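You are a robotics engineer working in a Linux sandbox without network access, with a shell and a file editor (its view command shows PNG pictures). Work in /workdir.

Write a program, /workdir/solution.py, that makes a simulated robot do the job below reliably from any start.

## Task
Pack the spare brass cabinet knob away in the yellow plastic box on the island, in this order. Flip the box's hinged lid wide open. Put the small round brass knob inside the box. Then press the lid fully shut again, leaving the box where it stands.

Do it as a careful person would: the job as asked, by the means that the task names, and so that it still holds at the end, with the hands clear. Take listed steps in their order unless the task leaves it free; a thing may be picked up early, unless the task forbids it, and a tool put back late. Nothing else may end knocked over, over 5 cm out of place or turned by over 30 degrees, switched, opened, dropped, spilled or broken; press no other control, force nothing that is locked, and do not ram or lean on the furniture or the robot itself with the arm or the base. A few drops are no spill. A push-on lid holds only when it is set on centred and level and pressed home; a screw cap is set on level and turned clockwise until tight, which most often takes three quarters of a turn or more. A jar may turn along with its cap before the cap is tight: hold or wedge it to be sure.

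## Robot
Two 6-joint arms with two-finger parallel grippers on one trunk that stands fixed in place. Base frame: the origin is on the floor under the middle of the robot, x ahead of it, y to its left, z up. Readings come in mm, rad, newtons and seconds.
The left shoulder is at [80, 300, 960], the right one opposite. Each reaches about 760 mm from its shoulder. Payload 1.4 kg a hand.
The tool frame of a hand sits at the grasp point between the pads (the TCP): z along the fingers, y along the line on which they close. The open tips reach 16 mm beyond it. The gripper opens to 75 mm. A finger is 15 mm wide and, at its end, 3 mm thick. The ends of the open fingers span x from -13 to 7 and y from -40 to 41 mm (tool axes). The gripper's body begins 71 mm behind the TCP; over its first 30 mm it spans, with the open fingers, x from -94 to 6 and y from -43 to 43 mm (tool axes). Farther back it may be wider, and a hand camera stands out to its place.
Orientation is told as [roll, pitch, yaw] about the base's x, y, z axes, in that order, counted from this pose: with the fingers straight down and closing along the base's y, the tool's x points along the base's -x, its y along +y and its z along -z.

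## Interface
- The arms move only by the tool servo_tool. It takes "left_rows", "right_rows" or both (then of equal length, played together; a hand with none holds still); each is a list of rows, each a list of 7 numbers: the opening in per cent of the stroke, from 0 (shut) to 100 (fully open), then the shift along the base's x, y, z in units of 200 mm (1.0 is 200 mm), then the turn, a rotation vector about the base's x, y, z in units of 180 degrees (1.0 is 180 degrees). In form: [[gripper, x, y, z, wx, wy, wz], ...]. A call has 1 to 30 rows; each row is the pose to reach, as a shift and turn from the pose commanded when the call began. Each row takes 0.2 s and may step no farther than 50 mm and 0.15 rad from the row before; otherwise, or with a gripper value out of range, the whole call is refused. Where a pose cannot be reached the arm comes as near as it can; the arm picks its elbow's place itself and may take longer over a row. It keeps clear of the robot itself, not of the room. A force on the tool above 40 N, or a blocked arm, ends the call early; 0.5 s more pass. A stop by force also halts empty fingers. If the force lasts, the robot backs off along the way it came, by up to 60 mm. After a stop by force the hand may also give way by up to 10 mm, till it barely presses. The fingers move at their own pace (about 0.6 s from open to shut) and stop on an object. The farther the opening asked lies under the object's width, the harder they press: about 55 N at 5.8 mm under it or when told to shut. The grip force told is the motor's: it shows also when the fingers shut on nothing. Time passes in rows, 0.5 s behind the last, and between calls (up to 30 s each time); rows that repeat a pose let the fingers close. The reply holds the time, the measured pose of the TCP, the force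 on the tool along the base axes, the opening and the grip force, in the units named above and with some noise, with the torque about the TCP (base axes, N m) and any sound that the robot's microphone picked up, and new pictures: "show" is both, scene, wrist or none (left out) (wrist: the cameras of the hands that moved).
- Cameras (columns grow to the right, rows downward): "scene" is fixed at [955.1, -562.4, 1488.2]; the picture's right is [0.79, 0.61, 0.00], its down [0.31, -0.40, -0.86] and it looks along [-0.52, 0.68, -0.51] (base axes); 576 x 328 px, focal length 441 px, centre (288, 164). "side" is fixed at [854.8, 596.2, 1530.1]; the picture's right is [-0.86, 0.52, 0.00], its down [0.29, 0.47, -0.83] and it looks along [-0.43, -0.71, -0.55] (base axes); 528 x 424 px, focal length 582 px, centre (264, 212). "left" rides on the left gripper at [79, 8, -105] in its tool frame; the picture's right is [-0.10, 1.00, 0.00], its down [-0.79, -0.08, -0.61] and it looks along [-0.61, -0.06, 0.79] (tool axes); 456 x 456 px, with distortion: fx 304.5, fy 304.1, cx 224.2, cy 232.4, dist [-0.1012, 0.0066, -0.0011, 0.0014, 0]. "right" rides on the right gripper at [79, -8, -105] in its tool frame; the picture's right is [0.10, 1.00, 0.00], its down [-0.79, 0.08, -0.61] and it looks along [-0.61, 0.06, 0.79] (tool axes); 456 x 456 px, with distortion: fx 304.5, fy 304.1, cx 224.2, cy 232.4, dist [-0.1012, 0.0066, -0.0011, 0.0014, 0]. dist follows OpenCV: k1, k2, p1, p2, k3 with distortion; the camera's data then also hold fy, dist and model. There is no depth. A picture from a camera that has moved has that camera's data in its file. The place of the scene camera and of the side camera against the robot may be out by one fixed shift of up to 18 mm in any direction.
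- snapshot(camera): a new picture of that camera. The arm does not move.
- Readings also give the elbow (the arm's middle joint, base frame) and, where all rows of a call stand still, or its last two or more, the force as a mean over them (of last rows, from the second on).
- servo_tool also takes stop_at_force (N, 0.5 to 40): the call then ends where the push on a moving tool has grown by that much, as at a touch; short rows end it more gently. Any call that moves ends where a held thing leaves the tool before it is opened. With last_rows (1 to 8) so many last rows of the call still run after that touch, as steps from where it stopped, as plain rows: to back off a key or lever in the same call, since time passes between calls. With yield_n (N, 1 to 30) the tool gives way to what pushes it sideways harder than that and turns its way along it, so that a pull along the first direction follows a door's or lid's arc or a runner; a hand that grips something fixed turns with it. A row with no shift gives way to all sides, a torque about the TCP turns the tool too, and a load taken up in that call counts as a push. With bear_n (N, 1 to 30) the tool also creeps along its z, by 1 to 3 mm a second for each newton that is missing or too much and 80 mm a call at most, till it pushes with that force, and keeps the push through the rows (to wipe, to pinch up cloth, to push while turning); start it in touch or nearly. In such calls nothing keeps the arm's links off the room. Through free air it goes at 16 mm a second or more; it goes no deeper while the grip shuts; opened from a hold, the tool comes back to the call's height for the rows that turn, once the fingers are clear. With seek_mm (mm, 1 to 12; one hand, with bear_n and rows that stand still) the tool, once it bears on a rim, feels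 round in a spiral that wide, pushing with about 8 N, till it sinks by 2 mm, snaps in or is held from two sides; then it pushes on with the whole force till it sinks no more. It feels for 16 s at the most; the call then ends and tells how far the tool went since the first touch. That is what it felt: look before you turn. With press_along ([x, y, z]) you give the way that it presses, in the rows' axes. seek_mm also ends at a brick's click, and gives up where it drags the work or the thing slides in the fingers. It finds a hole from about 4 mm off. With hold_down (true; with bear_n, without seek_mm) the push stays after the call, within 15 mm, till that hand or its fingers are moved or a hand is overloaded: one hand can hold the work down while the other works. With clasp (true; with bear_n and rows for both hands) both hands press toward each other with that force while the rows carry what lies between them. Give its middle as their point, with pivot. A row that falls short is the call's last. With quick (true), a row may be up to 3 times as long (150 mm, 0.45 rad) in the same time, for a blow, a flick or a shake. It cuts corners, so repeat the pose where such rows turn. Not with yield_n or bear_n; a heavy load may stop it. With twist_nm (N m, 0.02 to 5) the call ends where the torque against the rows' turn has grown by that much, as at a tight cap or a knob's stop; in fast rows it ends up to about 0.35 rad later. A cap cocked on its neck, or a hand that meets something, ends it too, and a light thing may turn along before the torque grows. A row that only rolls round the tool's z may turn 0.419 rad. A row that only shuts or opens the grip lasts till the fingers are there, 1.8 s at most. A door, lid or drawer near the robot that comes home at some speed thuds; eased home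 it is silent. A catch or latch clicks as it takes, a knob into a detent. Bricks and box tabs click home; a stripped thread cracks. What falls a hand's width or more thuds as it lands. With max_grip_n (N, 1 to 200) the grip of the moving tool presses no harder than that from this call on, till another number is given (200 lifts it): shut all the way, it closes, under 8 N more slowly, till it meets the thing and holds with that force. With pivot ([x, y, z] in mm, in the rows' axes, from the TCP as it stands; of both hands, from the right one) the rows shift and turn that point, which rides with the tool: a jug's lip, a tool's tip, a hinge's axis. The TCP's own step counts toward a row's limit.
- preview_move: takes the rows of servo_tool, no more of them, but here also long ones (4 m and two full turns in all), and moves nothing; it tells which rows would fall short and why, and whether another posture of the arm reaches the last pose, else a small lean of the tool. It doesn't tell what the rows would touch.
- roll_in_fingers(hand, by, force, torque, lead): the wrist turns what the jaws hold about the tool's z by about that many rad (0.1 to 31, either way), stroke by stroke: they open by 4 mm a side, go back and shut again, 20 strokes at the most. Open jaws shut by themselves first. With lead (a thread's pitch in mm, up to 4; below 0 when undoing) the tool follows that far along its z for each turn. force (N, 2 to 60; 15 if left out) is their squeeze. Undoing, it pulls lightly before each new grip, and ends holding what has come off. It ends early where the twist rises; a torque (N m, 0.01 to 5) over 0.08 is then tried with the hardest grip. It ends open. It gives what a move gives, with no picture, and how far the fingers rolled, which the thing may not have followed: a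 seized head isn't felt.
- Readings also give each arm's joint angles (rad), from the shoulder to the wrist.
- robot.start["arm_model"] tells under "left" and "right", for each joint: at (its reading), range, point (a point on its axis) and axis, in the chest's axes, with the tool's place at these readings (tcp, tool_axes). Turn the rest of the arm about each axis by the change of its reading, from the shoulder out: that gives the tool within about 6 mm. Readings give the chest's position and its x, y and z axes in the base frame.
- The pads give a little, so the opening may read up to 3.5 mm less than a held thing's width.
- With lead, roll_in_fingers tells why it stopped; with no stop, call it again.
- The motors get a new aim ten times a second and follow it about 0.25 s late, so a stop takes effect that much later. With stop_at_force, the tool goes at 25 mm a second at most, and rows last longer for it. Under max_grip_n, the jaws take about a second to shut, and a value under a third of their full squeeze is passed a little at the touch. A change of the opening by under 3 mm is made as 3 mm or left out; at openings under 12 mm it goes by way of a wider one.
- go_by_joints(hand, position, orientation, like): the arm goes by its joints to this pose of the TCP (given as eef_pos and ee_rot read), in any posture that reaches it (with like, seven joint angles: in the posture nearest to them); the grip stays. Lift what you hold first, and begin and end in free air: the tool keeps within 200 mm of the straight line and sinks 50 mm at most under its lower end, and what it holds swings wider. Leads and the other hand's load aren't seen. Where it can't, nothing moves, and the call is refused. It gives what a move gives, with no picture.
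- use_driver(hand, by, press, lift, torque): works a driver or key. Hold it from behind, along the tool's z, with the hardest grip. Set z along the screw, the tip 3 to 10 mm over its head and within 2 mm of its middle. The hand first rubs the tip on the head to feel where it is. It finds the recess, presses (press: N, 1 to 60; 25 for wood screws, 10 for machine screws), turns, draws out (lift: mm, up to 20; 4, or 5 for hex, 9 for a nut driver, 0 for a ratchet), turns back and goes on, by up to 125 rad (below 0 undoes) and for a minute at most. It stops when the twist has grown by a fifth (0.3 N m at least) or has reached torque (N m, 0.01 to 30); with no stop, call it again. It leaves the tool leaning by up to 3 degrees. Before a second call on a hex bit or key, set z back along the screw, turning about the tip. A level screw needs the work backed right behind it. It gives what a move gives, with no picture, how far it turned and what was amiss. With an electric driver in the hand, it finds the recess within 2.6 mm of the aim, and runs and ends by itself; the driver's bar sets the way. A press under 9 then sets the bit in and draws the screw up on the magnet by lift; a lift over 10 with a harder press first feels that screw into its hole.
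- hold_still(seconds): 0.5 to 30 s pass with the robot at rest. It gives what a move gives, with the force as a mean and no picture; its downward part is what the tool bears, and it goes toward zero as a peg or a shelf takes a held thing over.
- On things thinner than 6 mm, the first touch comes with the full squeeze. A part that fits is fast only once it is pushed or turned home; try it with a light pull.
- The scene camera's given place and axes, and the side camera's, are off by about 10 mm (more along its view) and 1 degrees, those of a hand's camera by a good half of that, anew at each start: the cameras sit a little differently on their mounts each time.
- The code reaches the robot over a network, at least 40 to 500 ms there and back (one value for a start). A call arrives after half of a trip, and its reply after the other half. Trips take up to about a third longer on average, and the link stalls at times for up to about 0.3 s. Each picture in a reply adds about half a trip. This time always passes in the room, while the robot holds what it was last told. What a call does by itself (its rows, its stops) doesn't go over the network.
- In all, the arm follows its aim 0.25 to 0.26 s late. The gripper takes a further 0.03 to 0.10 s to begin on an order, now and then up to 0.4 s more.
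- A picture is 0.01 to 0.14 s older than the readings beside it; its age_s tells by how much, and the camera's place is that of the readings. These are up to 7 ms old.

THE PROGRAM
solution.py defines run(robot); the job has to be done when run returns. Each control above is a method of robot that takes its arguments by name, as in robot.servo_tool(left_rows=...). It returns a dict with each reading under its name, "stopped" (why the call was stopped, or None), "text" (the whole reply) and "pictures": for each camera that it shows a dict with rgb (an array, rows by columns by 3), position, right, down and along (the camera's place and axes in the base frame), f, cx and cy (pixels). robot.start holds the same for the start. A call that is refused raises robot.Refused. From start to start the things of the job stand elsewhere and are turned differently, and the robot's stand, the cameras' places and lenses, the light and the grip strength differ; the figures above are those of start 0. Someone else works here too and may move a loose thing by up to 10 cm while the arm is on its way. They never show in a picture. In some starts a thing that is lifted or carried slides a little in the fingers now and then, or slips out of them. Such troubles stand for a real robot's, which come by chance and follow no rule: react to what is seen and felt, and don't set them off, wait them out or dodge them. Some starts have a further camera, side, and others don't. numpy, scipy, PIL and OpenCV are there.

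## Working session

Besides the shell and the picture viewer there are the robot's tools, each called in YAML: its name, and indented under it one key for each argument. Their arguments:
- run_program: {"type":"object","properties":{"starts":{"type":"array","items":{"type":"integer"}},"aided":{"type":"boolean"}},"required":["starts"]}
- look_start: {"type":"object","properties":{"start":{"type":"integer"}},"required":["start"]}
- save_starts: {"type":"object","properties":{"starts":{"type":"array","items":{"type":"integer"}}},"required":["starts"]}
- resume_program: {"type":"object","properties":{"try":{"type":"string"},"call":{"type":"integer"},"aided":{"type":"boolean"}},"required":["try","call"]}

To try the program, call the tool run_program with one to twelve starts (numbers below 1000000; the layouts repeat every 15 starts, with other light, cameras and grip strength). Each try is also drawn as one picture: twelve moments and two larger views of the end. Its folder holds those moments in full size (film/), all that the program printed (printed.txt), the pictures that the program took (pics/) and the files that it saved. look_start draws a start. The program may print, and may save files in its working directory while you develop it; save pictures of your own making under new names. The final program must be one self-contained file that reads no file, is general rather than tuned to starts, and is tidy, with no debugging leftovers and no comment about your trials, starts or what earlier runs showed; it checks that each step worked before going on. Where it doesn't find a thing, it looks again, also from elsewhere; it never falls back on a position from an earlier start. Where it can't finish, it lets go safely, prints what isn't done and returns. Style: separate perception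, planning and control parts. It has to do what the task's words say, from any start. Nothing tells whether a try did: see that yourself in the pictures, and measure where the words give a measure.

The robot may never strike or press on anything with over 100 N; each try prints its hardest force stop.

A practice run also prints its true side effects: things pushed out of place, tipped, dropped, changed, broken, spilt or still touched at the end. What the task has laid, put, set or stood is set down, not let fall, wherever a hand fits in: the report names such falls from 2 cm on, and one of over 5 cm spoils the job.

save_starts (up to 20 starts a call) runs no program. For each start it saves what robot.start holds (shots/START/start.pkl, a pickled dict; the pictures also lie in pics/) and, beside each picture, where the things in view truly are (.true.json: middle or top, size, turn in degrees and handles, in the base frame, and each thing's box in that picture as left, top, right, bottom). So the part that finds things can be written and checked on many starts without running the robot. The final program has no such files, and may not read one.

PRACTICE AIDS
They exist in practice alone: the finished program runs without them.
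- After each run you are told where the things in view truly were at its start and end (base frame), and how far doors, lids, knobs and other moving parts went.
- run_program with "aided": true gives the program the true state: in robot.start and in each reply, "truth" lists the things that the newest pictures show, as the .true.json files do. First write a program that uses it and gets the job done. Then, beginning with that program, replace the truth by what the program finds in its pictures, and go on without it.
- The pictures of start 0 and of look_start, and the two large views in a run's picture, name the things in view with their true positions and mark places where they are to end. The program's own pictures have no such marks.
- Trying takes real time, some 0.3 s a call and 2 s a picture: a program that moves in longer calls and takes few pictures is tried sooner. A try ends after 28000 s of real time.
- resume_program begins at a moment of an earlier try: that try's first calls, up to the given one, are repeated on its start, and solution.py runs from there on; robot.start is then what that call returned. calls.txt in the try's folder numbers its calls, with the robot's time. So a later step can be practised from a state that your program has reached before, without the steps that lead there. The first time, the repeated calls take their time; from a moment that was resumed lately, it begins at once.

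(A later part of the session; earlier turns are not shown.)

```bash
cd /workdir; cat src/c_kin.py src/e_ctl.py
```

```text
JOINTS = [0, 1, 3, 4, 5, 6]
DOWN = np.diag([-1.0, 1.0, -1.0])
FRICTION = np.array([5, 11, 11, 8, 8, 4]) * 1e-3  # rad by which a joint trails its aim
STIFFNESS = np.array([80, 80, 80, 10, 10, 10.0])  # N m / rad


def aim(heading, tilt, roll=0.0):
    """Tool axes that lean by tilt from straight down toward heading, rolled about the fingers (degrees)."""
    heading, tilt, roll = (np.radians(a)[..., None] for a in np.broadcast_arrays(heading, tilt, roll))
    return turn(heading * [0, 0, 1]) @ turn(tilt * [0, -1, 0]) @ DOWN @ turn(roll * [0, 0, 1])


def angle_about(axis, a, b):
    """The turn about an axis that takes direction a to b."""
    dot = lambda u, v: (u * v).sum(-1)
    return np.arctan2(dot(np.cross(a, b), axis), dot(a, b) - dot(a, axis) * dot(b, axis))


class Arm:
    """Kinematics of one arm: a turning base, three parallel joints and a two-joint wrist. All work on stacks too."""

    def __init__(self, start, name):
        model, chest = start["arm_model"][name], np.array(start["chest position"])
        self.side = 1 if name == "left" else -1
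        self.home, self.limits = np.array(model["at"])[JOINTS], np.array(model["range"])[JOINTS]
        self.points, self.axes = np.array(model["point"])[JOINTS] + chest, unit(np.array(model["axis"])[JOINTS])
        self.tool = Pose(Rot.from_matrix(np.array(model["tool_axes"]).T).as_matrix(), model["tcp"] + chest)
        self.points[4] += self.axes[4] * ((self.points[5] - self.points[4]) @ self.axes[4])

    def chain(self, q):
        """The tool's pose, and a point on each joint's axis and its direction."""
        turns = turn((q - self.home)[..., None] * self.axes)
        link, points, axes = Pose(np.eye(3) + 0 * turns[..., 0, :, :], 0 * q[..., :3]), [], []
        for k in range(6):
            points.append(link @ self.points[k])
            axes.append(link.R @ self.axes[k])
            link = holding(link.R @ turns[..., k, :, :], self.points[k], points[-1])
        return link @ self.tool, np.stack(points, -2), np.stack(axes, -2)

    def forward(self, q):
        return self.chain(q)[0]

    def solve(self, goal):
        """Joint angles of a pose, elbow up. They may lie outside the joints' ranges; NaN where the arm is too short."""
        (base, shoulder, elbow, pitch, wrist, _), (up, side, _, _, bend, roll) = self.points, self.axes
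        hand = goal @ self.tool.inv()
        q1 = angle_about(up, wrist - base, hand @ wrist - base)
        hand = hand.turned(-q1[..., None] * up, base)
        fingers = hand.R @ roll
        q5 = (np.arcsin(np.clip(fingers @ side, -1, 1)) - np.arcsin(roll @ side)) * np.sign(np.cross(bend, roll) @ side)
        bent = turn(q5[..., None] * bend)
        nod = angle_about(side, bent @ roll, fingers)
        nodded = turn(nod[..., None] * side)
        q6 = angle_about(fingers, nodded @ bend, hand.R @ bend)
        reach, upper, fore = hand @ wrist + nodded @ (pitch - wrist) - shoulder, elbow - shoulder, pitch - elbow
        cosine = (norm(reach) ** 2 - upper @ upper - fore @ fore) / (2 * norm(upper) * norm(fore))
        q3 = np.arccos(np.where(np.abs(cosine) < 1, cosine, np.nan)) - angle_about(side, upper, fore)
        q2 = angle_about(side, upper + turn(np.nan_to_num(q3)[..., None] * side) @ fore, reach)
        q = self.home + np.stack([q1, q2, q3, nod - q2 - q3, q5, q6], -1)
        return (q + np.pi) % (2 * np.pi) - np.pi

    def room(self, q):
        """How far the joint nearest to the end of its range is from it; below zero out of reach."""
        return np.nan_to_num(np.minimum(q - self.limits[:, 0], self.limits[:, 1] - q).min(-1), nan=-1.0)

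    def give(self, q, force, point, torque=np.zeros(3)):
        """How far the joints must be sent beyond q for a tool point to push with this force and torque (N mm)."""
        pose, points, axes = self.chain(q)
        levers = np.cross(axes, (apply(pose.R, point) + pose.p)[..., None, :] - points)
        return (apply(levers, force) + apply(axes, torque)) / 1000 / STIFFNESS


class Stopped(Exception):
    """The robot ended a move early."""


def between(a, b, step, angle):
    """Poses on the straight way from a to b, without a."""
    w = rotvec(b.R @ a.R.T)
    n = int(max(1, np.ceil(norm(b.p - a.p) / step), np.ceil(norm(w) / angle)))
    return [Pose(turn(w * k / n) @ a.R, a.p + (b.p - a.p) * k / n) for k in range(1, n + 1)]


class Hand:
    """One arm. Its soft joints are sent beyond their goal by what friction and the wanted push hold them back."""

    def __init__(self, robot, name):
        self.robot, self.name, self.arm = robot, name, Arm(robot.start, name)
        self.camera, self.opening, self.rows = mount(self.arm.side), 75.0, []
        self.point, self.adrift = np.zeros(3), False
        self.read(robot.start)
        self.restart()

    def read(self, reply):
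        self.reply, self.q = reply, np.array(reply[self.name + "_joint angles"])[JOINTS]
        self.pose = Pose(Rot.from_euler("xyz", reply[self.name + "_ee_rot"]).as_matrix() @ DOWN, reply[self.name + "_eef_pos"])
        self.width = reply[self.name + "_gripper_width"]

    def restart(self):
        """Takes the arm's present place as its goal."""
        self.command, self.goal, self.lead, self.load, self.rows = self.pose, self.q, np.zeros(6), np.zeros(6), []

    def realign(self):
        """After a stop the robot's command is known only roughly; a move by the joints in free air sets it anew."""
        pose = self.arm.forward(self.goal)
        self.read(self.robot.go_by_joints(hand=self.name, position=pose.p.tolist(), like=self.reply[self.name + "_joint angles"],
                                          orientation=Rot.from_matrix(pose.R @ DOWN).as_euler("xyz").tolist()))
        self.command, self.lead, self.adrift = pose, np.zeros(6), False

    def step(self, q=None, load=None, opening=None):
        """Queues one row."""
        if q is not None and np.isfinite(q).all():
            q = np.clip(q, *(self.arm.limits + [0.01, -0.01]).T)
            self.lead, self.goal = np.clip(self.lead + 6 * (q - self.goal), -FRICTION, FRICTION), q
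        self.load = self.load if load is None else load
        self.opening = self.opening if opening is None else opening
        sent = self.goal + self.lead + self.arm.give(self.goal, self.load[:3], self.point, self.load[3:])
        pose = self.arm.forward(np.clip(sent, *(self.arm.limits + [0.005, -0.005]).T))
        self.rows += [(p, self.opening) for p in between(self.rows[-1][0] if self.rows else self.command, pose, 45, 0.14)]
        return self

    def wait(self, rows, opening=None):
        for _ in range(rows):
            self.step(opening=opening)
        return self

    def line(self, pose, step=15.0):
        for between_pose in between(self.arm.forward(self.goal), pose, step, step / 150):
            self.step(self.arm.solve(between_pose))
        return self

    def swing(self, q):
        """Queues a straight line in the joints that eases in and out."""
        first = self.goal
        n = int(max(norm(self.arm.forward(q).p - self.arm.forward(first).p) / 28, np.abs(q - first).max() / 0.085)) + 2
        for k in range(1, n + 1):
            self.step(first + (q - first) * (1 - np.cos(np.pi * k / n)) / 2)
        return self

    def push(self, force, rows, torque=(0, 0, 0)):
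        for load in np.linspace(self.load, np.r_[force, torque], rows + 1)[1:]:
            self.step(load=load)
        return self

    def settle(self, within=1.0, tries=3):
        """Trims the command in free air until the arm reads its goal."""
        for _ in range(tries):
            goal = self.arm.forward(self.goal)
            if norm(goal.p - self.pose.p) < within and norm(rotvec(goal.R @ self.pose.R.T)) < 0.012:
                break
            miss, first = self.goal - self.q, self.lead
            held = self.lead + miss
            lead = np.where((np.abs(miss) > 0.0015) & (held * np.sign(miss) < 0.7 * FRICTION), 0.9 * FRICTION * np.sign(miss), held)
            for self.lead in np.linspace(first, np.clip(lead, -0.04, 0.04), 4)[1:]:
                self.step()
            play(self)

    def look(self):
        """A picture from this hand's camera, placed by the calibrated mount."""
        pic = Picture(self.robot.snapshot(camera=self.name)["pictures"][self.name])
        pic.place, pic.hidden = self.pose @ self.camera, gripper_mask(pic, self.camera, self.width)
        return pic


def play(*hands, **options):
    """Runs the queued rows of these hands together."""
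    while any(hand.rows for hand in hands):
        moving = [hand for hand in hands if hand.rows]
        n, rows = min(max(len(hand.rows) for hand in moving), 30), {}
        for hand in moving:
            part, hand.rows = (hand.rows + hand.rows[-1:] * n)[:n], hand.rows[n:]
            rows[hand.name + "_rows"] = [[float(np.clip(opening / 0.75, 0, 100)), *((pose.p - hand.command.p) / 200).tolist(),
                                          *(rotvec(pose.R @ hand.command.R.T) / np.pi).tolist()] for pose, opening in part]
            hand.command = part[-1][0]
        reply = hands[0].robot.servo_tool(**rows, **options)
        for hand in hands:
            hand.read(reply)
        if reply["stopped"]:
            for hand in hands:
                hand.rows = []
            for hand in moving:
                hand.restart()
                hand.adrift = True
            raise Stopped(reply["stopped"])
```

```bash
cd /workdir; cat src/d_plan.py src/f_job.py
```

```text
FINGER = np.array([(16, -6.5, 3), (0, -22, 6), (-14, -36, 9), (-35, -60, 17), (-52, -94, 25)])  # z, back edge, thickness
LIP, LIP_END, TWIST = np.array([72.0, 0.0, 50.5]), 35.0, 5.0
BOARDS = 22.0  # flat things lying about are no higher than this


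def finger_points(width, depths):
    """Points on the edges of both fingers at these distances from their tips, in the tool frame."""
    z = 16.0 - np.asarray(depths)
    back, thick = (np.interp(-z, -FINGER[:, 0], FINGER[:, k]) for k in (1, 2))
    return np.array([(x, s * (width / 2 + y), z[k]) for k in range(len(z))
                     for x in (6.5, back[k]) for y in (0, thick[k]) for s in (1, -1)])


def palm_balls(side):
    """The hand behind its fingers, as balls in the tool frame: centres and radii."""
    balls = [(x, y, z, 12) for x in np.linspace(-82, -6, 4) for y in (-31, 0, 31) for z in (-74,)]
    balls += [(x, y, -62, 0) for x in (-94, -44, 6) for y in (-43, 43)]
    balls += [(-44, 0, z, 32) for z in (-105, -135, -165)]
    balls += [(77, 8 * side, -115, 19)] + [(x, 8 * side, -120, 7) for x in (10, 30, 50)]
    balls = np.array(balls, float)
    return balls[:, :3], balls[:, 3]


def arm_balls(arm, q, width):
    """Forearm, hand and fingers as balls in the base frame."""
    pose, joints, _ = arm.chain(q)
    palm, radii = palm_balls(arm.side)
    fingers = finger_points(width, [0, 25, 50, 68])
    share = np.linspace(0, 1, 7)[:, None]
    fore = joints[..., 2:3, :] * (1 - share) + joints[..., 3:4, :] * share
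    centres = np.concatenate([pose @ np.vstack([fingers, palm]), fore, joints[..., 4:5, :]], -2)
    return centres, np.r_[np.zeros(len(fingers)), radii, np.full(8, 40.0)]


def arm_cover(arm, q, width):
    """Balls that together cover the hand and the forearm."""
    P, r = arm_balls(arm, q, width)
    fingers = finger_points(width, np.arange(0, 69, 8)).reshape(-1, 2, 4, 3)
    blades = np.linspace(fingers[:, 0], fingers[:, 1], 6).reshape(-1, 3)
    return np.vstack([P, arm.forward(q) @ blades]), np.r_[r, np.zeros(len(blades))] + 9


def gap_between(a, b):
    """Least distance between two sets of balls; the first may be a stack."""
    (P, r), (Q, s) = a, b
    squares = (P * P).sum(-1)[..., None] + (Q * Q).sum(-1) - 2 * P @ Q.T
    return (np.sqrt(np.maximum(squares, 0)) - r[:, None] - s).min((-1, -2))


def outside_wall(P):
    """Level distance of points (box frame) from the box's outline at the seam."""
    d = np.abs(P[..., :2]) - [HALF_DEPTH - CORNER, HALF_LENGTH - CORNER]
    return norm(np.maximum(d, 0)) + np.minimum(d.max(-1), 0) - CORNER


def box_distance(P, angle=0.0):
    """Distance of points (box frame) from the box with its lid at an angle."""
    distances = []
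    for Q, low, high in ((P, 0, SEAM_Z), (lid_pose(angle).inv() @ P, SEAM_Z, LID_PROFILE[-1][0])):
        out = outside_wall(Q) + 0.115 * np.abs(np.clip(Q[..., 2], low, high) - SEAM_Z)
        up = np.maximum(low - Q[..., 2], Q[..., 2] - high)
        distances.append(np.hypot(np.maximum(out, 0), np.maximum(up, 0)) + np.minimum(np.maximum(out, up), 0))
    return np.minimum(*distances)


def grid(*axes):
    return [a.ravel() for a in np.meshgrid(*axes)]


def about(axis, degrees):
    return turn(np.radians(degrees)[..., None] * np.asarray(axis, float))


def least_room(arm, box, *poses):
    return np.min([arm.room(arm.solve(box @ pose)) for pose in poses], 0)


def hook_forces(seat, outward, lift):
    """For a lift on the lip: the hook's force on the box, and the lifter's force and torque at the lip (box frame)."""
    down, side = min(1.3 * lift + 7, 33), np.sign(seat[..., 1:2])
    table, pull = down + 3 - lift, 0.3 * lift
    short = np.maximum(2.5 + 0.1 * down - pull * outward[..., :1], 0)
    level = -short * outward - [pull, 0, 0]
    drag = np.minimum(np.abs(level[..., 1:2]), 0.15 * table) * side * [0, 1, 0]
    roll = np.maximum(down * np.abs(seat[..., 1:2]) - 92 * table - 45 * np.abs(drag[..., 1:2]), 0) * side
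    torque = np.cross(seat - LIP, -level - drag) + roll * [1, 0, 0]
    return level - [0, 0, down], [0, 0, lift] - level - drag, torque


class Unlatching:
    """One hand pinches the lip by its ends; the other one's shut fingertips stand on the rim of the base, in the seam."""

    def __init__(self, lifter, holder, pinch, hook, tip, outward, note=''):
        self.lifter, self.holder, self.pinch, self.hook, self.tip, self.outward = lifter, holder, pinch, hook, tip, outward
        self.seat, self.note = hook @ tip, note


def plan_pinch(arm, box, side):
    """The best pose (box frame) with the fingers' slanted edges along the wall either side of the lip, and its rating."""
    tilt, twist = grid(np.arange(45, 67, 1.5), np.arange(-20, 21, 1.0))
    drop = LIP_END * np.abs(np.sin(np.radians(twist)))
    poses = holding(about([1, 0, 0], twist) @ aim(180, tilt), [-6.5, 0, 16], np.c_[69.5 + 0 * drop, 0 * drop, 46 - 0.6 * drop])
    room = least_room(arm, box, poses, poses.shifted([18, 0, 3]), lid_pose(0.07) @ poses)
    bare = (4 + 1.6 * drop) * np.tan(np.radians(tilt - 45))
    rating = np.where(room > 0.015, 12 * np.minimum(room, 0.08) - 0.04 * np.abs(twist + TWIST * side) - 0.3 * np.abs(bare - 0.4), -np.inf)
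    best = rating.argmax()
    return rating[best], poses[best], f'tilt {tilt[best]} twist {twist[best]} room {room[best]:.2f}'


def plan_hooks(arm, box, side, other):
    """Steep stands of the fingertips on the rim round a front corner, with ratings."""
    spot, slope, lean, roll = grid(np.arange(-24, 64, 8.0), [18, 22, 26], np.arange(-40, 41, 5), [1, -1])
    angle = np.clip(spot / CORNER, 0, np.pi / 2)
    outward = np.c_[np.cos(angle), side * np.sin(angle), 0 * angle]
    along = side * np.cross([0, 0, 1], outward)
    seat = [HALF_DEPTH - CORNER, side * (HALF_LENGTH - CORNER), SEAM_Z] + outward * (CORNER - 0.6) + along * (spot - angle * CORNER)[:, None]
    z = unit(along * np.tan(np.radians(lean))[:, None] - outward * np.tan(np.radians(slope))[:, None] - [0, 0, 1])
    x = unit(np.cross(outward + along * np.clip(-lean / 100, -0.15, 0.15)[:, None], z)) * roll[:, None]
    R = np.stack([x, np.cross(z, x), z], -1)
    tip = np.c_[6.5 * np.clip(-x[:, 2] / 0.08, -1, 1), -3 * np.sign((R[..., 1] * outward).sum(1)), 16 + 0 * angle]
    poses = holding(R, tip, seat)
    push, lift, torque = hook_forces(seat, outward, 18.0)
    strain = norm(lift / 2 + np.cross(torque, [0, side, 0]) / (2 * LIP_END))
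    q = np.nan_to_num(arm.solve(box @ poses))
    sent = q + arm.give(q, push @ box.R.T, tip)
    room = least_room(arm, box, poses, poses.shifted(20 * outward + [0, 0, 22]))
    keep = np.where(room > 0.03)[0]
    gap, loaded = gap_between(arm_balls(arm, q[keep], 0), other), arm.room(sent[keep])
    lead = norm(arm.forward(sent[keep]).p - (box @ poses[keep]).p)
    rating = (5 * np.minimum(room[keep], 0.15) + 5 * np.minimum(loaded, 0.05) - 0.04 * np.abs(slope[keep] - 21) - 0.008 * np.abs(lean[keep])
              - 0.08 * strain[keep] - 0.02 * np.maximum(40 - gap, 0) - 0.1 * np.maximum(25 - gap, 0) - 0.002 * lead)
    return [(rating[i], poses[k], tip[k], outward[k], f'side {side} spot {spot[k]} slope {slope[k]} lean {lean[k]} roll {roll[k]} room {room[k]:.2f} {loaded[i]:.2f} gap {gap[i]:.0f} lead {lead[i]:.0f} strain {strain[k]:.0f}')
            for i, k in enumerate(keep) if gap[i] > 10]


def plan_unlatching(arms, box):
    """Ways to unlatch the lid, best first."""
    ways = []
    for lifter, holder in (("left", "right"), ("right", "left")):
        for side in (1, -1):
            rating, pinch, note = plan_pinch(arms[lifter], box, side)
            if np.isfinite(rating):
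                other = arm_balls(arms[lifter], arms[lifter].solve(box @ pinch), 70)
                ways += [(rating + more, Unlatching(lifter, holder, pinch, hook, tip, outward, note + ' | ' + n2))
                         for more, hook, tip, outward, n2 in plan_hooks(arms[holder], box, side, other)]
    return [way for _, way in sorted(ways, key=lambda way: -way[0])]


def clearance(arm, q, width, box, angle, other):
    """How far an arm keeps from the table with what lies on it, the box and the other arm."""
    P, r = arm_balls(arm, q, width)
    table = (P[..., 2] - r).min(-1) - box.p[2] - BOARDS
    return np.minimum(np.minimum(table, (box_distance(box.inv() @ P, angle) - r).min(-1)), gap_between((P, r), other) - 20)


def plan_route(arm, first, last, width, box, angle, other):
    """Joint angles to pass on the way between two postures, chosen so that the arm keeps clear."""
    def raised(q, by):
        pose = arm.forward(q)
        return arm.solve(pose.shifted(by[1] * unit((arm.points[0] - pose.p) * [1, 1, 0]) + [0, 0, by[0]]))

    def rate(route):
        if min(arm.room(q) for q in route[1:]) < 0:
            return -np.inf
        path = np.vstack([np.linspace(a, b, 12) for a, b in zip(route, route[1:])])
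        clear = clearance(arm, path, width, box, angle, other)
        travel = np.r_[0, np.cumsum(norm(np.diff(arm.forward(path).p, axis=0)))]
        wanted = np.minimum(np.minimum(clear[0] + 0.2 * travel, clear[-1] + 0.2 * (travel[-1] - travel)), 40)
        return min((clear - wanted).min() + 3, 0) - 0.004 * travel[-1] - 0.3 * len(route)

    lifts = [None, (50, 0), (100, 0), (100, 80), (170, 50), (170, 160)]
    routes = [[first] + [raised(q, by) for q, by in ((first, a), (last, b)) if by] + [last] for a in lifts for b in lifts]
    return max(routes, key=rate)[1:]


def plan_view(arm, work, width, box, angle, other, target):
    """A posture from which the hand's camera sees a point of the box frame, as like a working pose as can be."""
    q = arm.solve(work)
    change = np.stack(np.meshgrid([0], [0], [0], [0, 0.3, 0.6, 0.9], [-0.4, 0, 0.4], [-0.8, -0.4, 0, 0.4, 0.8]), -1).reshape(-1, 6)
    spots = np.stack(np.meshgrid([-0.3, 0, 0.3], [-0.45, -0.3, -0.15], [1]), -1).reshape(-1, 3)
    spots = np.vstack([unit(spots) * d for d in (210, 250, 300)])
    R = np.repeat(arm.forward(q + change).R, len(spots), 0)
    poses = holding(R, np.tile(mount(arm.side) @ spots, (len(change), 1)), box @ target)
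    views = arm.solve(poses)
    keep = arm.room(views) > 0.05
    views, poses = views[keep], poses[keep]
    if not len(views):
        return None
    eye = unit(poses @ mount(arm.side).p - box @ target)
    rating = (0.1 * np.minimum(clearance(arm, views, width, box, angle, other), 35) - norm(views - q)
              - 3 * np.maximum(0.45 - eye[:, 2], 0) - 3 * np.maximum(eye[:, 2] - 0.85, 0))
    return views[rating.argmax()]


class Failed(Exception):
    """A step did not work."""


class Job:
    def __init__(self, robot):
        self.robot = robot
        self.hands = {name: Hand(robot, name) for name in ("left", "right")}
        self.arms = {name: hand.arm for name, hand in self.hands.items()}
        self.angle = 0.0

    def other(self, hand):
        return self.hands["left" if hand.name == "right" else "right"]

    def play(self, **options):
        play(*self.hands.values(), **options)

    def obstacle(self, hand):
        other = self.other(hand)
        return arm_balls(other.arm, other.goal, other.opening)

    def go(self, hand, q, opening=None):
        """Moves an arm through free air."""
        hand.opening = hand.opening if opening is None else opening
        for via in plan_route(hand.arm, hand.goal, q, hand.opening, hand.box, self.angle, self.obstacle(hand)):
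            hand.swing(via)
        self.play()
        if hand.adrift:
            hand.realign()

    def get_ready(self):
        for hand in self.hands.values():
            hand.line(Pose(aim(0, 20), hand.pose.p + [-20, 0, 130]), 30)
        self.play()
        for hand in self.hands.values():
            hand.rest = hand.goal
            hand.camera = find_mount([hand.look()], hand.arm.side, hand.width)[0]

    def see_box(self, hand, near=False, **options):
        """Fits the box in a new picture of this hand's camera."""
        pic, other = hand.look(), self.other(hand)
        P, r = arm_cover(other.arm, other.q, other.width)
        pic.hide(hand.box @ other.box.inv() @ P, r)
        fit = fit_box(pic, hand.box, self.angle, **(dict(tilt=0.02, yaw=0.04) if near else {}), **options)
        log_fit(hand, fit)
        if fit and fit.support > 0.55:
            hand.box = fit.pose
        return fit

    def view_box(self, hand, work, target, opening):
        self.go(hand, plan_view(hand.arm, hand.box @ work, opening, hand.box, self.angle, self.obstacle(hand), target), opening)
        return self.see_box(hand)

    def pinch_lip(self, hand, pinch):
        self.view_box(hand, pinch, [40, 0, 45], 75)
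        self.go(hand, hand.arm.solve(hand.box @ pinch.shifted([22, 0, 15])))
        for _ in range(5):
            hand.line(hand.box @ pinch.shifted([18, 0, 3]), 5)
            self.play()
            self.see_box(hand, near=True)
            hand.line(hand.box @ pinch.shifted([8, 0, 1]), 4)
            self.play()
            hand.settle(0.8, 4)
            hand.line(hand.box @ pinch.shifted([-5, 0, 0]), 2.5).wait(1)
            self.play()
            hand.wait(3, 60)
            self.play()
            log('pinch', hand.width, hand.reply[hand.name + '_finger_force'], (hand.box.inv() @ hand.pose).p - pinch.p, H=hand)
            if hand.width > 66:
                return
            hand.line(hand.box @ pinch.shifted([8, 0, 1]), 4).wait(2, 75)
        raise Failed("the lip could not be pinched")

    def load(self, way, lift, rows):
        lifter, holder = self.hands[way.lifter], self.hands[way.holder]
        push, pull, torque = hook_forces(way.seat, way.outward, lift)
        holder.push(holder.box.R @ push, rows)
        lifter.push(lifter.box.R @ pull, rows, lifter.box.R @ torque)

    def tip_offset(self, way):
        holder = self.hands[way.holder]
        d = holder.box.inv() @ holder.pose @ way.tip - way.seat
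        return np.array([d @ way.outward, d @ np.cross([0, 0, 1], way.outward), d[2]])

    def seat_hook(self, way):
        lifter, holder = self.hands[way.lifter], self.hands[way.holder]
        holder.point, lifter.point = way.tip, way.pinch.inv() @ LIP
        self.go(holder, holder.arm.solve(holder.box @ way.hook.shifted(20 * way.outward + [0, 0, 22])), 0)
        self.see_box(holder, near=True)
        holder.line(holder.box @ way.hook.shifted(6 * way.outward + [0, 0, 7]), 5)
        holder.line(holder.box @ way.hook.shifted(-3 * way.outward + [0, 0, 6]), 3)
        for down, rows in ((0, 3), (5, 6), (8, 5)):
            holder.push(holder.box.R @ (-5 * way.outward - [0, 0, down]), rows)
            lifter.push(lifter.box.R @ (4 * way.outward), rows, lifter.box.R @ np.cross(way.seat - LIP, 4 * way.outward))
            self.play()
            if self.tip_offset(way)[2] < -8:
                log(' missed', down, self.tip_offset(way), H=holder)
                return False
        log(' seat', self.tip_offset(way), H=holder)
        holder.goal = holder.q
        self.load(way, 1, 2)
        self.play()
        return True

    def lift_lip(self, way, peak):
        lifter = self.hands[way.lifter]
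        rows, start = int(peak / 4) + 2, lifter.pose
        for lift, n in ((peak, rows), (peak, 2), (1, rows), (1, 1)):
            self.load(way, lift, n)
        self.play()
        d = lifter.box.R.T @ (lifter.pose.p - start.p)
        log(' pulse', peak, self.tip_offset(way), 'H', d, lifter.width, H=lifter)
        return d[2]

    def let_go(self, way):
        lifter, holder = self.hands[way.lifter], self.hands[way.holder]
        for hand in (lifter, holder):
            hand.push(np.zeros(3), 4)
        self.play()
        holder.goal = holder.q
        holder.line(holder.pose.shifted(holder.box.R @ (12 * way.outward + [0, 0, 3])), 5)
        holder.line(holder.box @ way.hook.shifted(20 * way.outward + [0, 0, 22]))
        self.play()

    def unlatch(self):
        way = plan_unlatching(self.arms, self.hands["left"].box)[0]
        log(way.lifter, way.note)
        lifter, holder = self.hands[way.lifter], self.hands[way.holder]
        self.pinch_lip(lifter, way.pinch)
        self.view_box(holder, way.hook, way.seat * [0.5, 0.6, 1], 30)
        peak = 8
        for _ in range(3):
            try:
                if self.seat_hook(way):
                    while peak < 30:
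                        self.lift_lip(way, peak)
                        if self.tip_offset(way)[2] < -10 or lid_now(lifter) > 2:
                            break
                        peak += 2
                if lid_now(lifter) > 2:
                    lifter.wait(2, 75)
                    self.play()
                self.let_go(way)
            except Stopped as e:
                log('STOP', peak, str(e)[:70], H=lifter)
                self.let_go(way)
            if lid_now(lifter) > 2 or lifter.width < 66:
                break
        lifter.goal = lifter.q
        lifter.wait(2, 75).line(lifter.pose.shifted(lifter.box.R @ [18, 0, 3]), 5)
        self.play()
        log('END', peak, H=lifter)
```

```bash
cd /workdir; cat dev/xl3.py dev/e31.py dev/lib.py dev/cm.py; cat dev/old_plan.py; cat dev/e25.py
```

```text
np.set_printoptions(suppress=True,precision=1,linewidth=200)
def things(r):
    t=r.get('truth') or []
    if isinstance(t,dict): t=t['things']
    return {x['name']:x for x in t}
def tbox(r):
    b=things(r)['lunch box'];return Pose(turn([0,0,np.radians(b['yaw']-90)]),b['centre'][:2]+[890.])
B0=[];VERBOSE=0
def tr(r):
    T=things(r);o=''
    if 'lunch box' in T:
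        b=T['lunch box'];v=np.array(b['centre']+[b['yaw']],float)
        if not B0: B0.append(v)
        d=v-B0[0];o+=f" |box {d[0]:.0f},{d[1]:.0f},{d[2]:.0f} {(d[3]+180)%360-180:.0f}d"+(f" t{b['tilt']}" if b['tilt'] else '')
    if 'lunch box lid' in T: o+=f" lid {T['lunch box lid']['now']}"
    return o
def extra(r): return [ln[:90] for ln in r['text'].split('\n') if ln and not ln.startswith(('stop','left_','right_','chest','t:','left joints','right joints'))]
def wrench(H):
    qc=H.arm.solve(H.command);pose,P,A=H.arm.chain(H.q);J=np.cross(A,pose@H.point-P)/1000
    tau=STIFFNESS*(qc-H.q);w=1/(STIFFNESS*FRICTION)
    return np.linalg.lstsq(J*w[:,None],tau*w,rcond=None)[0]
def lead(h): return round(norm(h.command.p-h.pose.p))
def lid_now(H): return things(H.reply)['lunch box lid']['now']
def log(*a,H=None):
    print(*[round(float(x),2) if isinstance(x,(float,np.floating)) else x for x in a],*([tr(H.reply),*extra(H.reply)] if H else []))
def log_fit(h,F):
    if F is None: print('  NO FIT',h.name);return
    d=h.box.inv()@F.pose
    if F.support<0.7 or VERBOSE: print('  fit',h.name[0],'%.2f'%F.support,F.count,d.p,np.degrees(rotvec(d.R)),'%.1f'%np.degrees(F.angle))
def run(robot):
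    J=Job(robot);tr(robot.start)
    for h in J.hands.values(): h.box=tbox(robot.start)
    J.get_ready();J.unlatch()
import pickle,json,glob,time,sys
for f in sorted(glob.glob('/workdir/src/[a-d]_*.py')): exec(open(f).read())
np.set_printoptions(suppress=True,precision=2,linewidth=200)
def load(s):
    d=pickle.load(open(f'/workdir/shots/{s}/start.pkl','rb'));T={}
    for f in glob.glob(f'/workdir/shots/{s}/pics/*.true.json'):
        for t in json.load(open(f))['things']: T[t['name']]=t
    b=T['lunch box'];return d,Pose(turn([0,0,np.radians(b['yaw']-90)]),b['centre'][:2]+[890.]),T
def rpic(f):
    d=json.load(open(f[:-4]+'.json'));d['rgb']=cv2.imread(f)[...,::-1];return Picture(d)
def rmount(run,name):
    f=sorted(glob.glob(f'{run}/pics/*_{name}.png'))[1];return find_mount([rpic(f)],1 if name=='left' else -1,75)[0]
import sys,cv2,numpy as np
sys.path.insert(0,'/workdir/dev')
from mont import mont
# cm.py cols scale x0 y0 x1 y1 files
c,k,x0,y0,x1,y1=map(int,sys.argv[1:7]);ims=[]
for f in sys.argv[7:]:
    im=cv2.imread(f)[y0:y1,x0:x1];im=(255*(im/255.)**0.75).astype(np.uint8);im=cv2.resize(im,None,fx=k,fy=k,interpolation=cv2.INTER_CUBIC)
    cv2.putText(im,f.split('/')[-3][-7:]+' '+f.split('/')[-1][:5],(3,14),0,0.5,(255,0,255),1);ims.append(im)
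mont(ims,'/workdir/dev/m.png',c)


FINGER = np.array([(16, -6.5, 3), (0, -22, 6), (-14, -36, 9), (-35, -60, 17), (-52, -94, 25)])  # z, back edge, thickness
LIP_END, LIP_OUT, LIP_UNDER = 31.0, 75.0, 46.5
BOARDS = 22.0  # flat things lying about are no higher than this


def finger_points(width, depths):
    """Points on the edges of both fingers at these distances from their tips, in the tool frame."""
    z = 16.0 - np.asarray(depths)
    back, thick = (np.interp(-z, -FINGER[:, 0], FINGER[:, k]) for k in (1, 2))
    return np.array([(x, s * (width / 2 + y), z[k]) for k in range(len(z))
                     for x in (6.5, back[k]) for y in (0, thick[k]) for s in (1, -1)])


def palm_balls(side):
    """The hand behind its fingers, as balls in the tool frame: centres and radii."""
    balls = [(x, y, z, 12) for x in np.linspace(-82, -6, 4) for y in (-31, 0, 31) for z in (-74,)]
    balls += [(x, y, -62, 0) for x in (-94, -44, 6) for y in (-43, 43)]
    balls += [(-44, 0, z, 32) for z in (-105, -135, -165)]
    balls += [(77, 8 * side, -115, 19)] + [(x, 8 * side, -120, 7) for x in (10, 30, 50)]
    balls = np.array(balls, float)
    return balls[:, :3], balls[:, 3]


def arm_balls(arm, q, width):
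    """Forearm, hand and fingers as balls in the base frame."""
    pose, joints, _ = arm.chain(q)
    palm, radii = palm_balls(arm.side)
    fingers = finger_points(width, [0, 25, 50, 68])
    share = np.linspace(0, 1, 7)[:, None]
    fore = joints[..., 2:3, :] * (1 - share) + joints[..., 3:4, :] * share
    centres = np.concatenate([pose @ np.vstack([fingers, palm]), fore, joints[..., 4:5, :]], -2)
    return centres, np.r_[np.zeros(len(fingers)), radii, np.full(8, 40.0)]


def gap_between(a, b):
    """Least distance between two sets of balls; the first may be a stack."""
    (P, r), (Q, s) = a, b
    squares = (P * P).sum(-1)[..., None] + (Q * Q).sum(-1) - 2 * P @ Q.T
    return (np.sqrt(np.maximum(squares, 0)) - r[:, None] - s).min((-1, -2))


def outside_wall(P):
    """Level distance of points (box frame) from the box's outline at the seam."""
    d = np.abs(P[..., :2]) - [HALF_DEPTH - CORNER, HALF_LENGTH - CORNER]
    return norm(np.maximum(d, 0)) + np.minimum(d.max(-1), 0) - CORNER


def box_distance(P, angle=0.0):
    """Distance of points (box frame) from the box with its lid at an angle."""
    distances = []
    for Q, low, high in ((P, 0, SEAM_Z), (lid_pose(angle).inv() @ P, SEAM_Z, LID_PROFILE[-1][0])):
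        out = outside_wall(Q) + 0.115 * np.abs(np.clip(Q[..., 2], low, high) - SEAM_Z)
        up = np.maximum(low - Q[..., 2], Q[..., 2] - high)
        distances.append(np.hypot(np.maximum(out, 0), np.maximum(up, 0)) + np.minimum(np.maximum(out, up), 0))
    return np.minimum(*distances)


class Pry:
    """One fingertip corner stands in the seam beside the lip; the finger's face lies under the lip's end."""
    WIDTH, LEVER, DIP = 75.0, 11.0, 22.0

    def __init__(self, side, tilt, yaw):
        self.side, self.tilt, self.yaw = side, tilt, yaw
        self.corner = np.array([6.5, side * self.WIDTH / 2, 16])
        self.seat = np.array([HALF_DEPTH - 0.7, side * (LIP_END + self.LEVER), SEAM_Z])

    def pose(self, twist=0.0, offset=(0, 0, 0)):
        """The tool in the box frame; twist (degrees) raises the finger's face against the lip."""
        yaw = np.interp(twist, [0, 20], [self.yaw, 11 + 0.3 * max(self.yaw - 18, 0)])
        axes = turn([self.side * np.radians(self.DIP - twist), 0, 0]) @ aim(180 + self.side * yaw, self.tilt, -90 * self.side)
        return holding(axes, self.corner, self.seat + offset)


class Backstop:
    def __init__(self, pose, point, force, note):
        self.pose, self.point, self.force, self.note = pose, point, force, note


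def rate_pry(arm, box, pry):
    q = np.array([arm.solve(box @ pry.pose(twist, offset)) for twist, offset in ((0, (25, 0, 15)), (0, (0, 0, 0)), (15, (0, 0, 0)), (50, (0, 0, 0)))])
    loaded = q + arm.give(np.nan_to_num(q), box.R @ [-20, 0, -9], pry.corner)
    room = min(arm.room(q).min(), arm.room(loaded).min())
    return min(room, 0.1) * 5 - 0.02 * abs(pry.yaw - 18) - 0.015 * abs(pry.tilt - 45) if room > 0.02 else -np.inf


def plan_backstop(arm, box, pry, other, push=18.0):
    """The best way for an arm to hold the box from behind against the pry: a rating and the backstop."""
    toward = np.degrees(np.arctan2(*(box.p - arm.points[0])[1::-1]))
    R = box.R.T @ aim(*np.meshgrid(toward + np.arange(-90, 91, 10), np.arange(10, 81, 5), np.arange(-180, 180, 15))).reshape(-1, 3, 3)
    fingers = finger_points(0, np.arange(0, 49, 3))
    P = Pose(R, np.zeros((len(R), 3))) @ fingers
    rise = 55 - P[:, :8, 2].min(1)
    z = P[..., 2] + rise[:, None]
    heights, insets = np.array(LID_PROFILE).T
    depth = np.where(z < heights[-1], P[..., 0] + HALF_DEPTH - np.interp(z, heights, insets), -np.inf)
    first, each = depth.argmax(1), np.arange(len(R))
    poses = Pose(R, np.c_[-depth[each, first], -P[each, first, 1], rise])
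    touch = poses.p + P[each, first]
    edge = P[each, np.minimum(first + 8, len(fingers) - 1)] - P[each, first]
    slope = np.where(first < 8, np.radians(6.5), np.arctan2(edge[:, 0], edge[:, 2]).clip(0.11))
    palm, radii = palm_balls(arm.side)
    body = poses @ palm
    fit = ((first < 96) & (slope < 1.05) & (z.min(1) > 45) & ((body[..., 2] - radii).min(1) > BOARDS + 15)
           & ((box_distance(body * [1, 0, 1]) - radii).min(1) > 10))
    index, y = (a.ravel() for a in np.meshgrid(np.where(fit)[0], np.arange(-72, 73, 12.0)))
    poses, touch, slope = poses[index].shifted(y[:, None] * [0, 1, 0]), touch[index] + y[:, None] * [0, 1, 0], slope[index]
    point, skew = fingers[first[index]], (pry.seat[1] - pry.side * pry.LEVER / 2 - y) / (pry.seat[0] - touch[:, 0])
    down = np.tan(slope + np.clip(0.6 - slope, -0.15, 0.2))
    force = np.c_[np.ones(len(y)), skew, -down] * (0.93 / (1 + 0.15 * down))[:, None]
    q = arm.solve(box @ poses)
    room = np.minimum(arm.room(q), arm.room(arm.solve(box @ poses.shifted([-18, 0, 8]))))
    keep = np.where((room > 0.05) & (np.abs(skew) < 0.3))[0]
    if not len(keep):
        return -np.inf, None
    sent = q[keep] + arm.give(q[keep], push * force[keep] @ box.R.T, point[keep])
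    lead = norm(arm.forward(sent).p - (box @ poses[keep]).p)
    room = np.minimum(room[keep], arm.room(sent) + 0.03)
    rating = (5 * np.minimum(room, 0.15) + 10 * np.minimum(room - 0.04, 0) - 0.004 * lead - 0.03 * np.maximum(lead - 90, 0)
              - 2 * np.abs(skew[keep]) - 0.5 * np.maximum(slope[keep] - 0.5, 0))
    top = np.argsort(-rating)[:600]
    gap = np.minimum(*(gap_between(arm_balls(arm, mine[top], 0), theirs) for mine, theirs in zip((q[keep], sent), other)))
    rating = rating[top] - 0.03 * np.maximum(50 - gap, 0)
    best = rating.argmax()
    k = keep[top[best]]
    note = f'room {room[top[best]]:.2f} lead {lead[top[best]]:.0f} gap {gap[best]:.0f} slope {np.degrees(slope[k]):.0f} y {y[k]} skew {skew[k]:.2f} z {poses.R[k][:, 2]} x {poses.R[k][:, 0]}'
    return rating[best], Backstop(poses[k], point[k], force[k], note)


def plan_unlatching(arms, box):
    """Ways to unlatch the lid, best first: the name of the prying arm, its pry and the other arm's backstop."""
    ways = []
    for name, other in (("left", "right"), ("right", "left")):
        arm = arms[name]
        for side in (1, -1):
            pries = [Pry(side, tilt, yaw) for tilt in (40, 45, 50, 55) for yaw in range(14, 35, 4)]
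            ratings = [rate_pry(arm, box, pry) for pry in pries]
            if np.isfinite(max(ratings)):
                pry = pries[np.argmax(ratings)]
                q = arm.solve(box @ pry.pose(15))
                balls = [arm_balls(arm, a, pry.WIDTH) for a in (q, q + arm.give(q, box.R @ [-18, 0, -8], pry.corner))]
                rating, backstop = plan_backstop(arms[other], box, pry, balls)
                if backstop:
                    ways.append((rating + max(ratings), name, pry, backstop))
    return sorted(ways, key=lambda way: -way[0])


def clearance(arm, q, width, box, angle, other):
    """How far an arm keeps from the table with what lies on it, the box and the other arm."""
    P, r = arm_balls(arm, q, width)
    table = (P[..., 2] - r).min(-1) - box.p[2] - BOARDS
    return np.minimum(np.minimum(table, (box_distance(box.inv() @ P, angle) - r).min(-1)), gap_between((P, r), other) - 20)


def plan_route(arm, first, last, width, box, angle, other):
    """Joint angles to pass on the way between two postures, chosen so that the arm keeps clear."""
    def raised(q, by):
        pose = arm.forward(q)
        return arm.solve(pose.shifted(by[1] * unit((arm.points[0] - pose.p) * [1, 1, 0]) + [0, 0, by[0]]))

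    def rate(route):
        if min(arm.room(q) for q in route[1:]) < 0:
            return -np.inf
        path = np.vstack([np.linspace(a, b, 12) for a, b in zip(route, route[1:])])
        clear = clearance(arm, path, width, box, angle, other)
        travel = np.r_[0, np.cumsum(norm(np.diff(arm.forward(path).p, axis=0)))]
        wanted = np.minimum(np.minimum(clear[0] + 0.2 * travel, clear[-1] + 0.2 * (travel[-1] - travel)), 40)
        return min((clear - wanted).min() + 3, 0) - 0.004 * travel[-1] - 0.3 * len(route)

    lifts = [None, (50, 0), (100, 0), (100, 80), (170, 50), (170, 160)]
    routes = [[first] + [raised(q, by) for q, by in ((first, a), (last, b)) if by] + [last] for a in lifts for b in lifts]
    return max(routes, key=rate)[1:]


def plan_view(arm, work, width, box, angle, other, target):
    """A posture from which the hand's camera sees a point of the box frame, as like a working pose as can be."""
    q = arm.solve(work)
    change = np.stack(np.meshgrid([0], [0], [0], [0, 0.3, 0.6, 0.9], [-0.4, 0, 0.4], [-0.8, -0.4, 0, 0.4, 0.8]), -1).reshape(-1, 6)
    spots = np.stack(np.meshgrid([-0.3, 0, 0.3], [-0.45, -0.3, -0.15], [1]), -1).reshape(-1, 3)
    spots = np.vstack([unit(spots) * d for d in (210, 250, 300)])
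    R = np.repeat(arm.forward(q + change).R, len(spots), 0)
    poses = holding(R, np.tile(mount(arm.side) @ spots, (len(change), 1)), box @ target)
    views = arm.solve(poses)
    keep = arm.room(views) > 0.05
    views, poses = views[keep], poses[keep]
    if not len(views):
        return None
    eye = unit(poses @ mount(arm.side).p - box @ target)
    rating = (0.1 * np.minimum(clearance(arm, views, width, box, angle, other), 35) - norm(views - q)
              - 3 * np.maximum(0.45 - eye[:, 2], 0) - 3 * np.maximum(eye[:, 2] - 0.85, 0))
    return views[rating.argmax()]
def lidnow(H): return things(H.reply)['lunch box lid']['now']
def run(robot):
    hs=begin(robot);b0=tbox(robot.start)
    _,name,pry,back=plan_unlatching({n:h.arm for n,h in hs.items()},b0)[0];H=hs[name];B=H.other;print(name,pry.side,pry.tilt,pry.yaw,back.note)
    H.point,B.point=pry.corner,back.point
    go(B,plan_view(B.arm,B.box@back.pose,0,B.box,0,balls(H),[-20,0,45]),30);see(B,'bview')
    go(B,B.arm.solve(B.box@back.pose.shifted([-18,0,8])),0)
    go(H,plan_view(H.arm,H.box@pry.pose(0),75,H.box,0,balls(B),[40,0,45]),75);see(H,'view')
    go(H,H.arm.solve(H.box@pry.pose(0,[25,0,15])))
    def show(tag):
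        T=H.box.inv()@H.pose;p=T@H.point
        print(tag,'A',p,'back',B.box.inv()@B.pose@B.point,'F',H.box.R.T@wrench(H),'M %.1f'%((H.box.R.T@H.reply[name+'_wrist_torque'])[0]*10*pry.side),'Fb',B.box.R.T@wrench(B),lead(H),lead(B),tr(H.reply),*extra(H.reply));return p
    for top in (5,8,12,17):
        B.line(B.box@back.pose.shifted([-5,0,0]),5);play(B,H);B.settle()
        see(H,'near',tilt=0.02,yaw=0.04)
        H.line(H.box@pry.pose(0,[8,0,3.5]),4);play(H,B);H.settle(0.7)
        B.line(B.box@back.pose,2);H.line(H.box@pry.pose(0,[0,0,3]),2);play(H,B)
        show('touch');la=lb=0;sk=back.force[1]/back.force[0]
        for N in np.linspace(0,top,int(top/4)+2)[1:]:
            H.push(H.box.R@[-N,-sk*N+la,-0.35*N],4);B.push(B.box.R@(back.force*N+[0,lb,0]),4);play(H,B);p0=H.box.inv()@H.pose@H.point
            la=-0.25*(p0[1]-pry.seat[1]);lb=-0.25*((B.box.inv()@B.pose@B.point)[1]-(back.pose@B.point)[1])
        show(f'N{top}')
        for k in range(1,9):
            for d in (-0.75,-0.5,-0.25,0): H.step(H.arm.solve(H.box@pry.pose(6.5*(k+d),[0,0,max(3-k,0)])))
            play(H,B,show='wrist' if k==3 else 'none');p=show(f'tw {6.5*k}')
            if lidnow(H)>2.3 or things(H.reply)['lunch box']['tilt']>3 or norm(p-p0)>10: break
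        H.push(np.zeros(3),10);B.push(np.zeros(3),10);play(H,B);show('unload')
        B.line(B.pose.shifted(B.box.R@[-15,0,5]));H.line(H.pose.shifted(H.box.R@[18,0,5]),4).line(H.box@pry.pose(0,[25,0,15]));play(H,B,show='wrist');show('out')
        if lidnow(H)>2: break
    else: return
    print('POPPED',top)
    B.line(B.pose.shifted([0,0,80]));play(B,H);go(B,B.arm.solve(Pose(aim(0,20),[360,330*B.arm.side,1030])))
    H.angle=0.045;see(H,'ajar',tilt=0.02,yaw=0.04)
    def at(th,depth,tilt=50):
        R=aim(180+pry.side*max(pry.yaw-18,0),tilt,-90*pry.side)
        return H.box@holding(R,pry.corner*[0,1,1],lid_pose(np.radians(th))@[69-depth,pry.side*15,43])
    H.line(at(1,-10),5).line(at(1,-1),3).line(at(8,0),3).line(at(10,10),3);play(H,B,show='wrist');print('in',tr(H.reply))
    th=10
    for to in (30,15,50,35,65,55,75,65,85,95):
        for t in np.linspace(th,to,int(abs(to-th)/4)+2)[1:]: H.step(H.arm.solve(at(t,10,50+max(t-30,0)*0.3)))
        th=to;play(H,B,show='wrist' if to in(50,95) else 'none');print(to,'room %.2f'%H.arm.room(H.goal),tr(H.reply),*extra(H.reply))
    H.read(robot.hold_still(seconds=2));print(tr(H.reply),*extra(H.reply))
    for c in robot.start['pictures']: robot.snapshot(camera=c)
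```

View /workdir/start0/pics/000_scene.png

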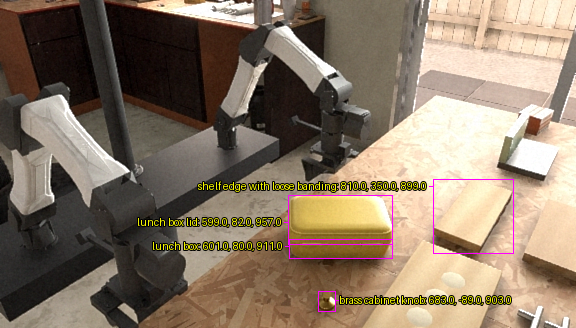

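```bash
cd /workdir; ls runs; cat dev/xl2.py
```

```text
002_start1
003_start13
004_start13
005_start13
006_start13
007_start13
008_start13
009_start13
010_start6
011_start13
012_start13
013_start6
014_start6
015_start6
016_start6
017_start6
018_start6
019_start6
020_start6
021_start6
022_start6
023_start6
024_start6
025_start6
026_start4
026_start8
027_start4
027_start5
027_start6
028_start10
028_start4
028_start8
029_start10
029_start6
030_start10
030_start3
030_start6
031_start10
031_start13
031_start6
032_start1
032_start10
032_start13
033_start1
033_start10
033_start13
034_start1
034_start13
034_start3
035_start1
035_start13
036_start1
036_start13
037_start1
038_start1
038_start13
038_start3
038_start9
039_start13


np.set_printoptions(suppress=True,precision=1,linewidth=200)
def things(r):
    t=r.get('truth') or []
    if isinstance(t,dict): t=t['things']
    return {x['name']:x for x in t}
def tbox(r):
    b=things(r)['lunch box'];return Pose(turn([0,0,np.radians(b['yaw']-90)]),b['centre'][:2]+[890.])
def tr(r):
    T=things(r);o=''
    if 'lunch box' in T: b=T['lunch box'];o+=f" box {b['centre'][0]:.0f},{b['centre'][1]:.0f},{b['centre'][2]:.0f} {b['yaw']:.0f} t{b['tilt']}"
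    if 'lunch box lid' in T: o+=f" lid {T['lunch box lid']['now']}"
    return o
def extra(r): return [ln[:200] for ln in r['text'].split('\n') if not ln.startswith(('left_','right_','chest','t:','left joints','right joints'))]
def wrench(H):
    qc=H.arm.solve(H.command);pose,P,A=H.arm.chain(H.q);J=np.cross(A,pose@H.point-P)/1000
    tau=STIFFNESS*(qc-H.q);w=1/(STIFFNESS*FRICTION)
    return np.linalg.lstsq(J*w[:,None],tau*w,rcond=None)[0]
def lead(h): return round(norm(h.command.p-h.pose.p))
def begin(robot):
    hs={n:Hand(robot,n) for n in ('left','right')};L,R=hs.values();L.other,R.other=R,L
    for h in hs.values(): h.line(Pose(aim(0,20),h.pose.p+[-20,0,130]),30);h.box=tbox(robot.start);h.angle=0
    play(L,R)
    for h in hs.values(): h.camera,q=find_mount([Picture(robot.snapshot(camera=h.name)['pictures'][h.name])],h.arm.side,h.width)
    return hs
def balls(h): return arm_balls(h.arm,h.goal,h.opening)
def go(h,q,opening=None):
    h.opening=h.opening if opening is None else opening
    for v in plan_route(h.arm,h.goal,q,h.opening,h.box,h.angle,balls(h.other)): h.swing(v)
    play(h,h.other)
def see(h,tag='',**k):
    F=fit_box(h.look(),h.box,h.angle,**k)
    if F is None: print(tag,'NO FIT');return
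    d=h.box.inv()@F.pose
    print(tag,h.name,'sup %.2f'%F.support,F.count,'sd',F.spread[:3],'moved',d.p,np.degrees(rotvec(d.R)),'ang %.1f'%np.degrees(F.angle))
    if F.support>0.6: h.box=F.pose;h.angle=F.angle
    return F
```

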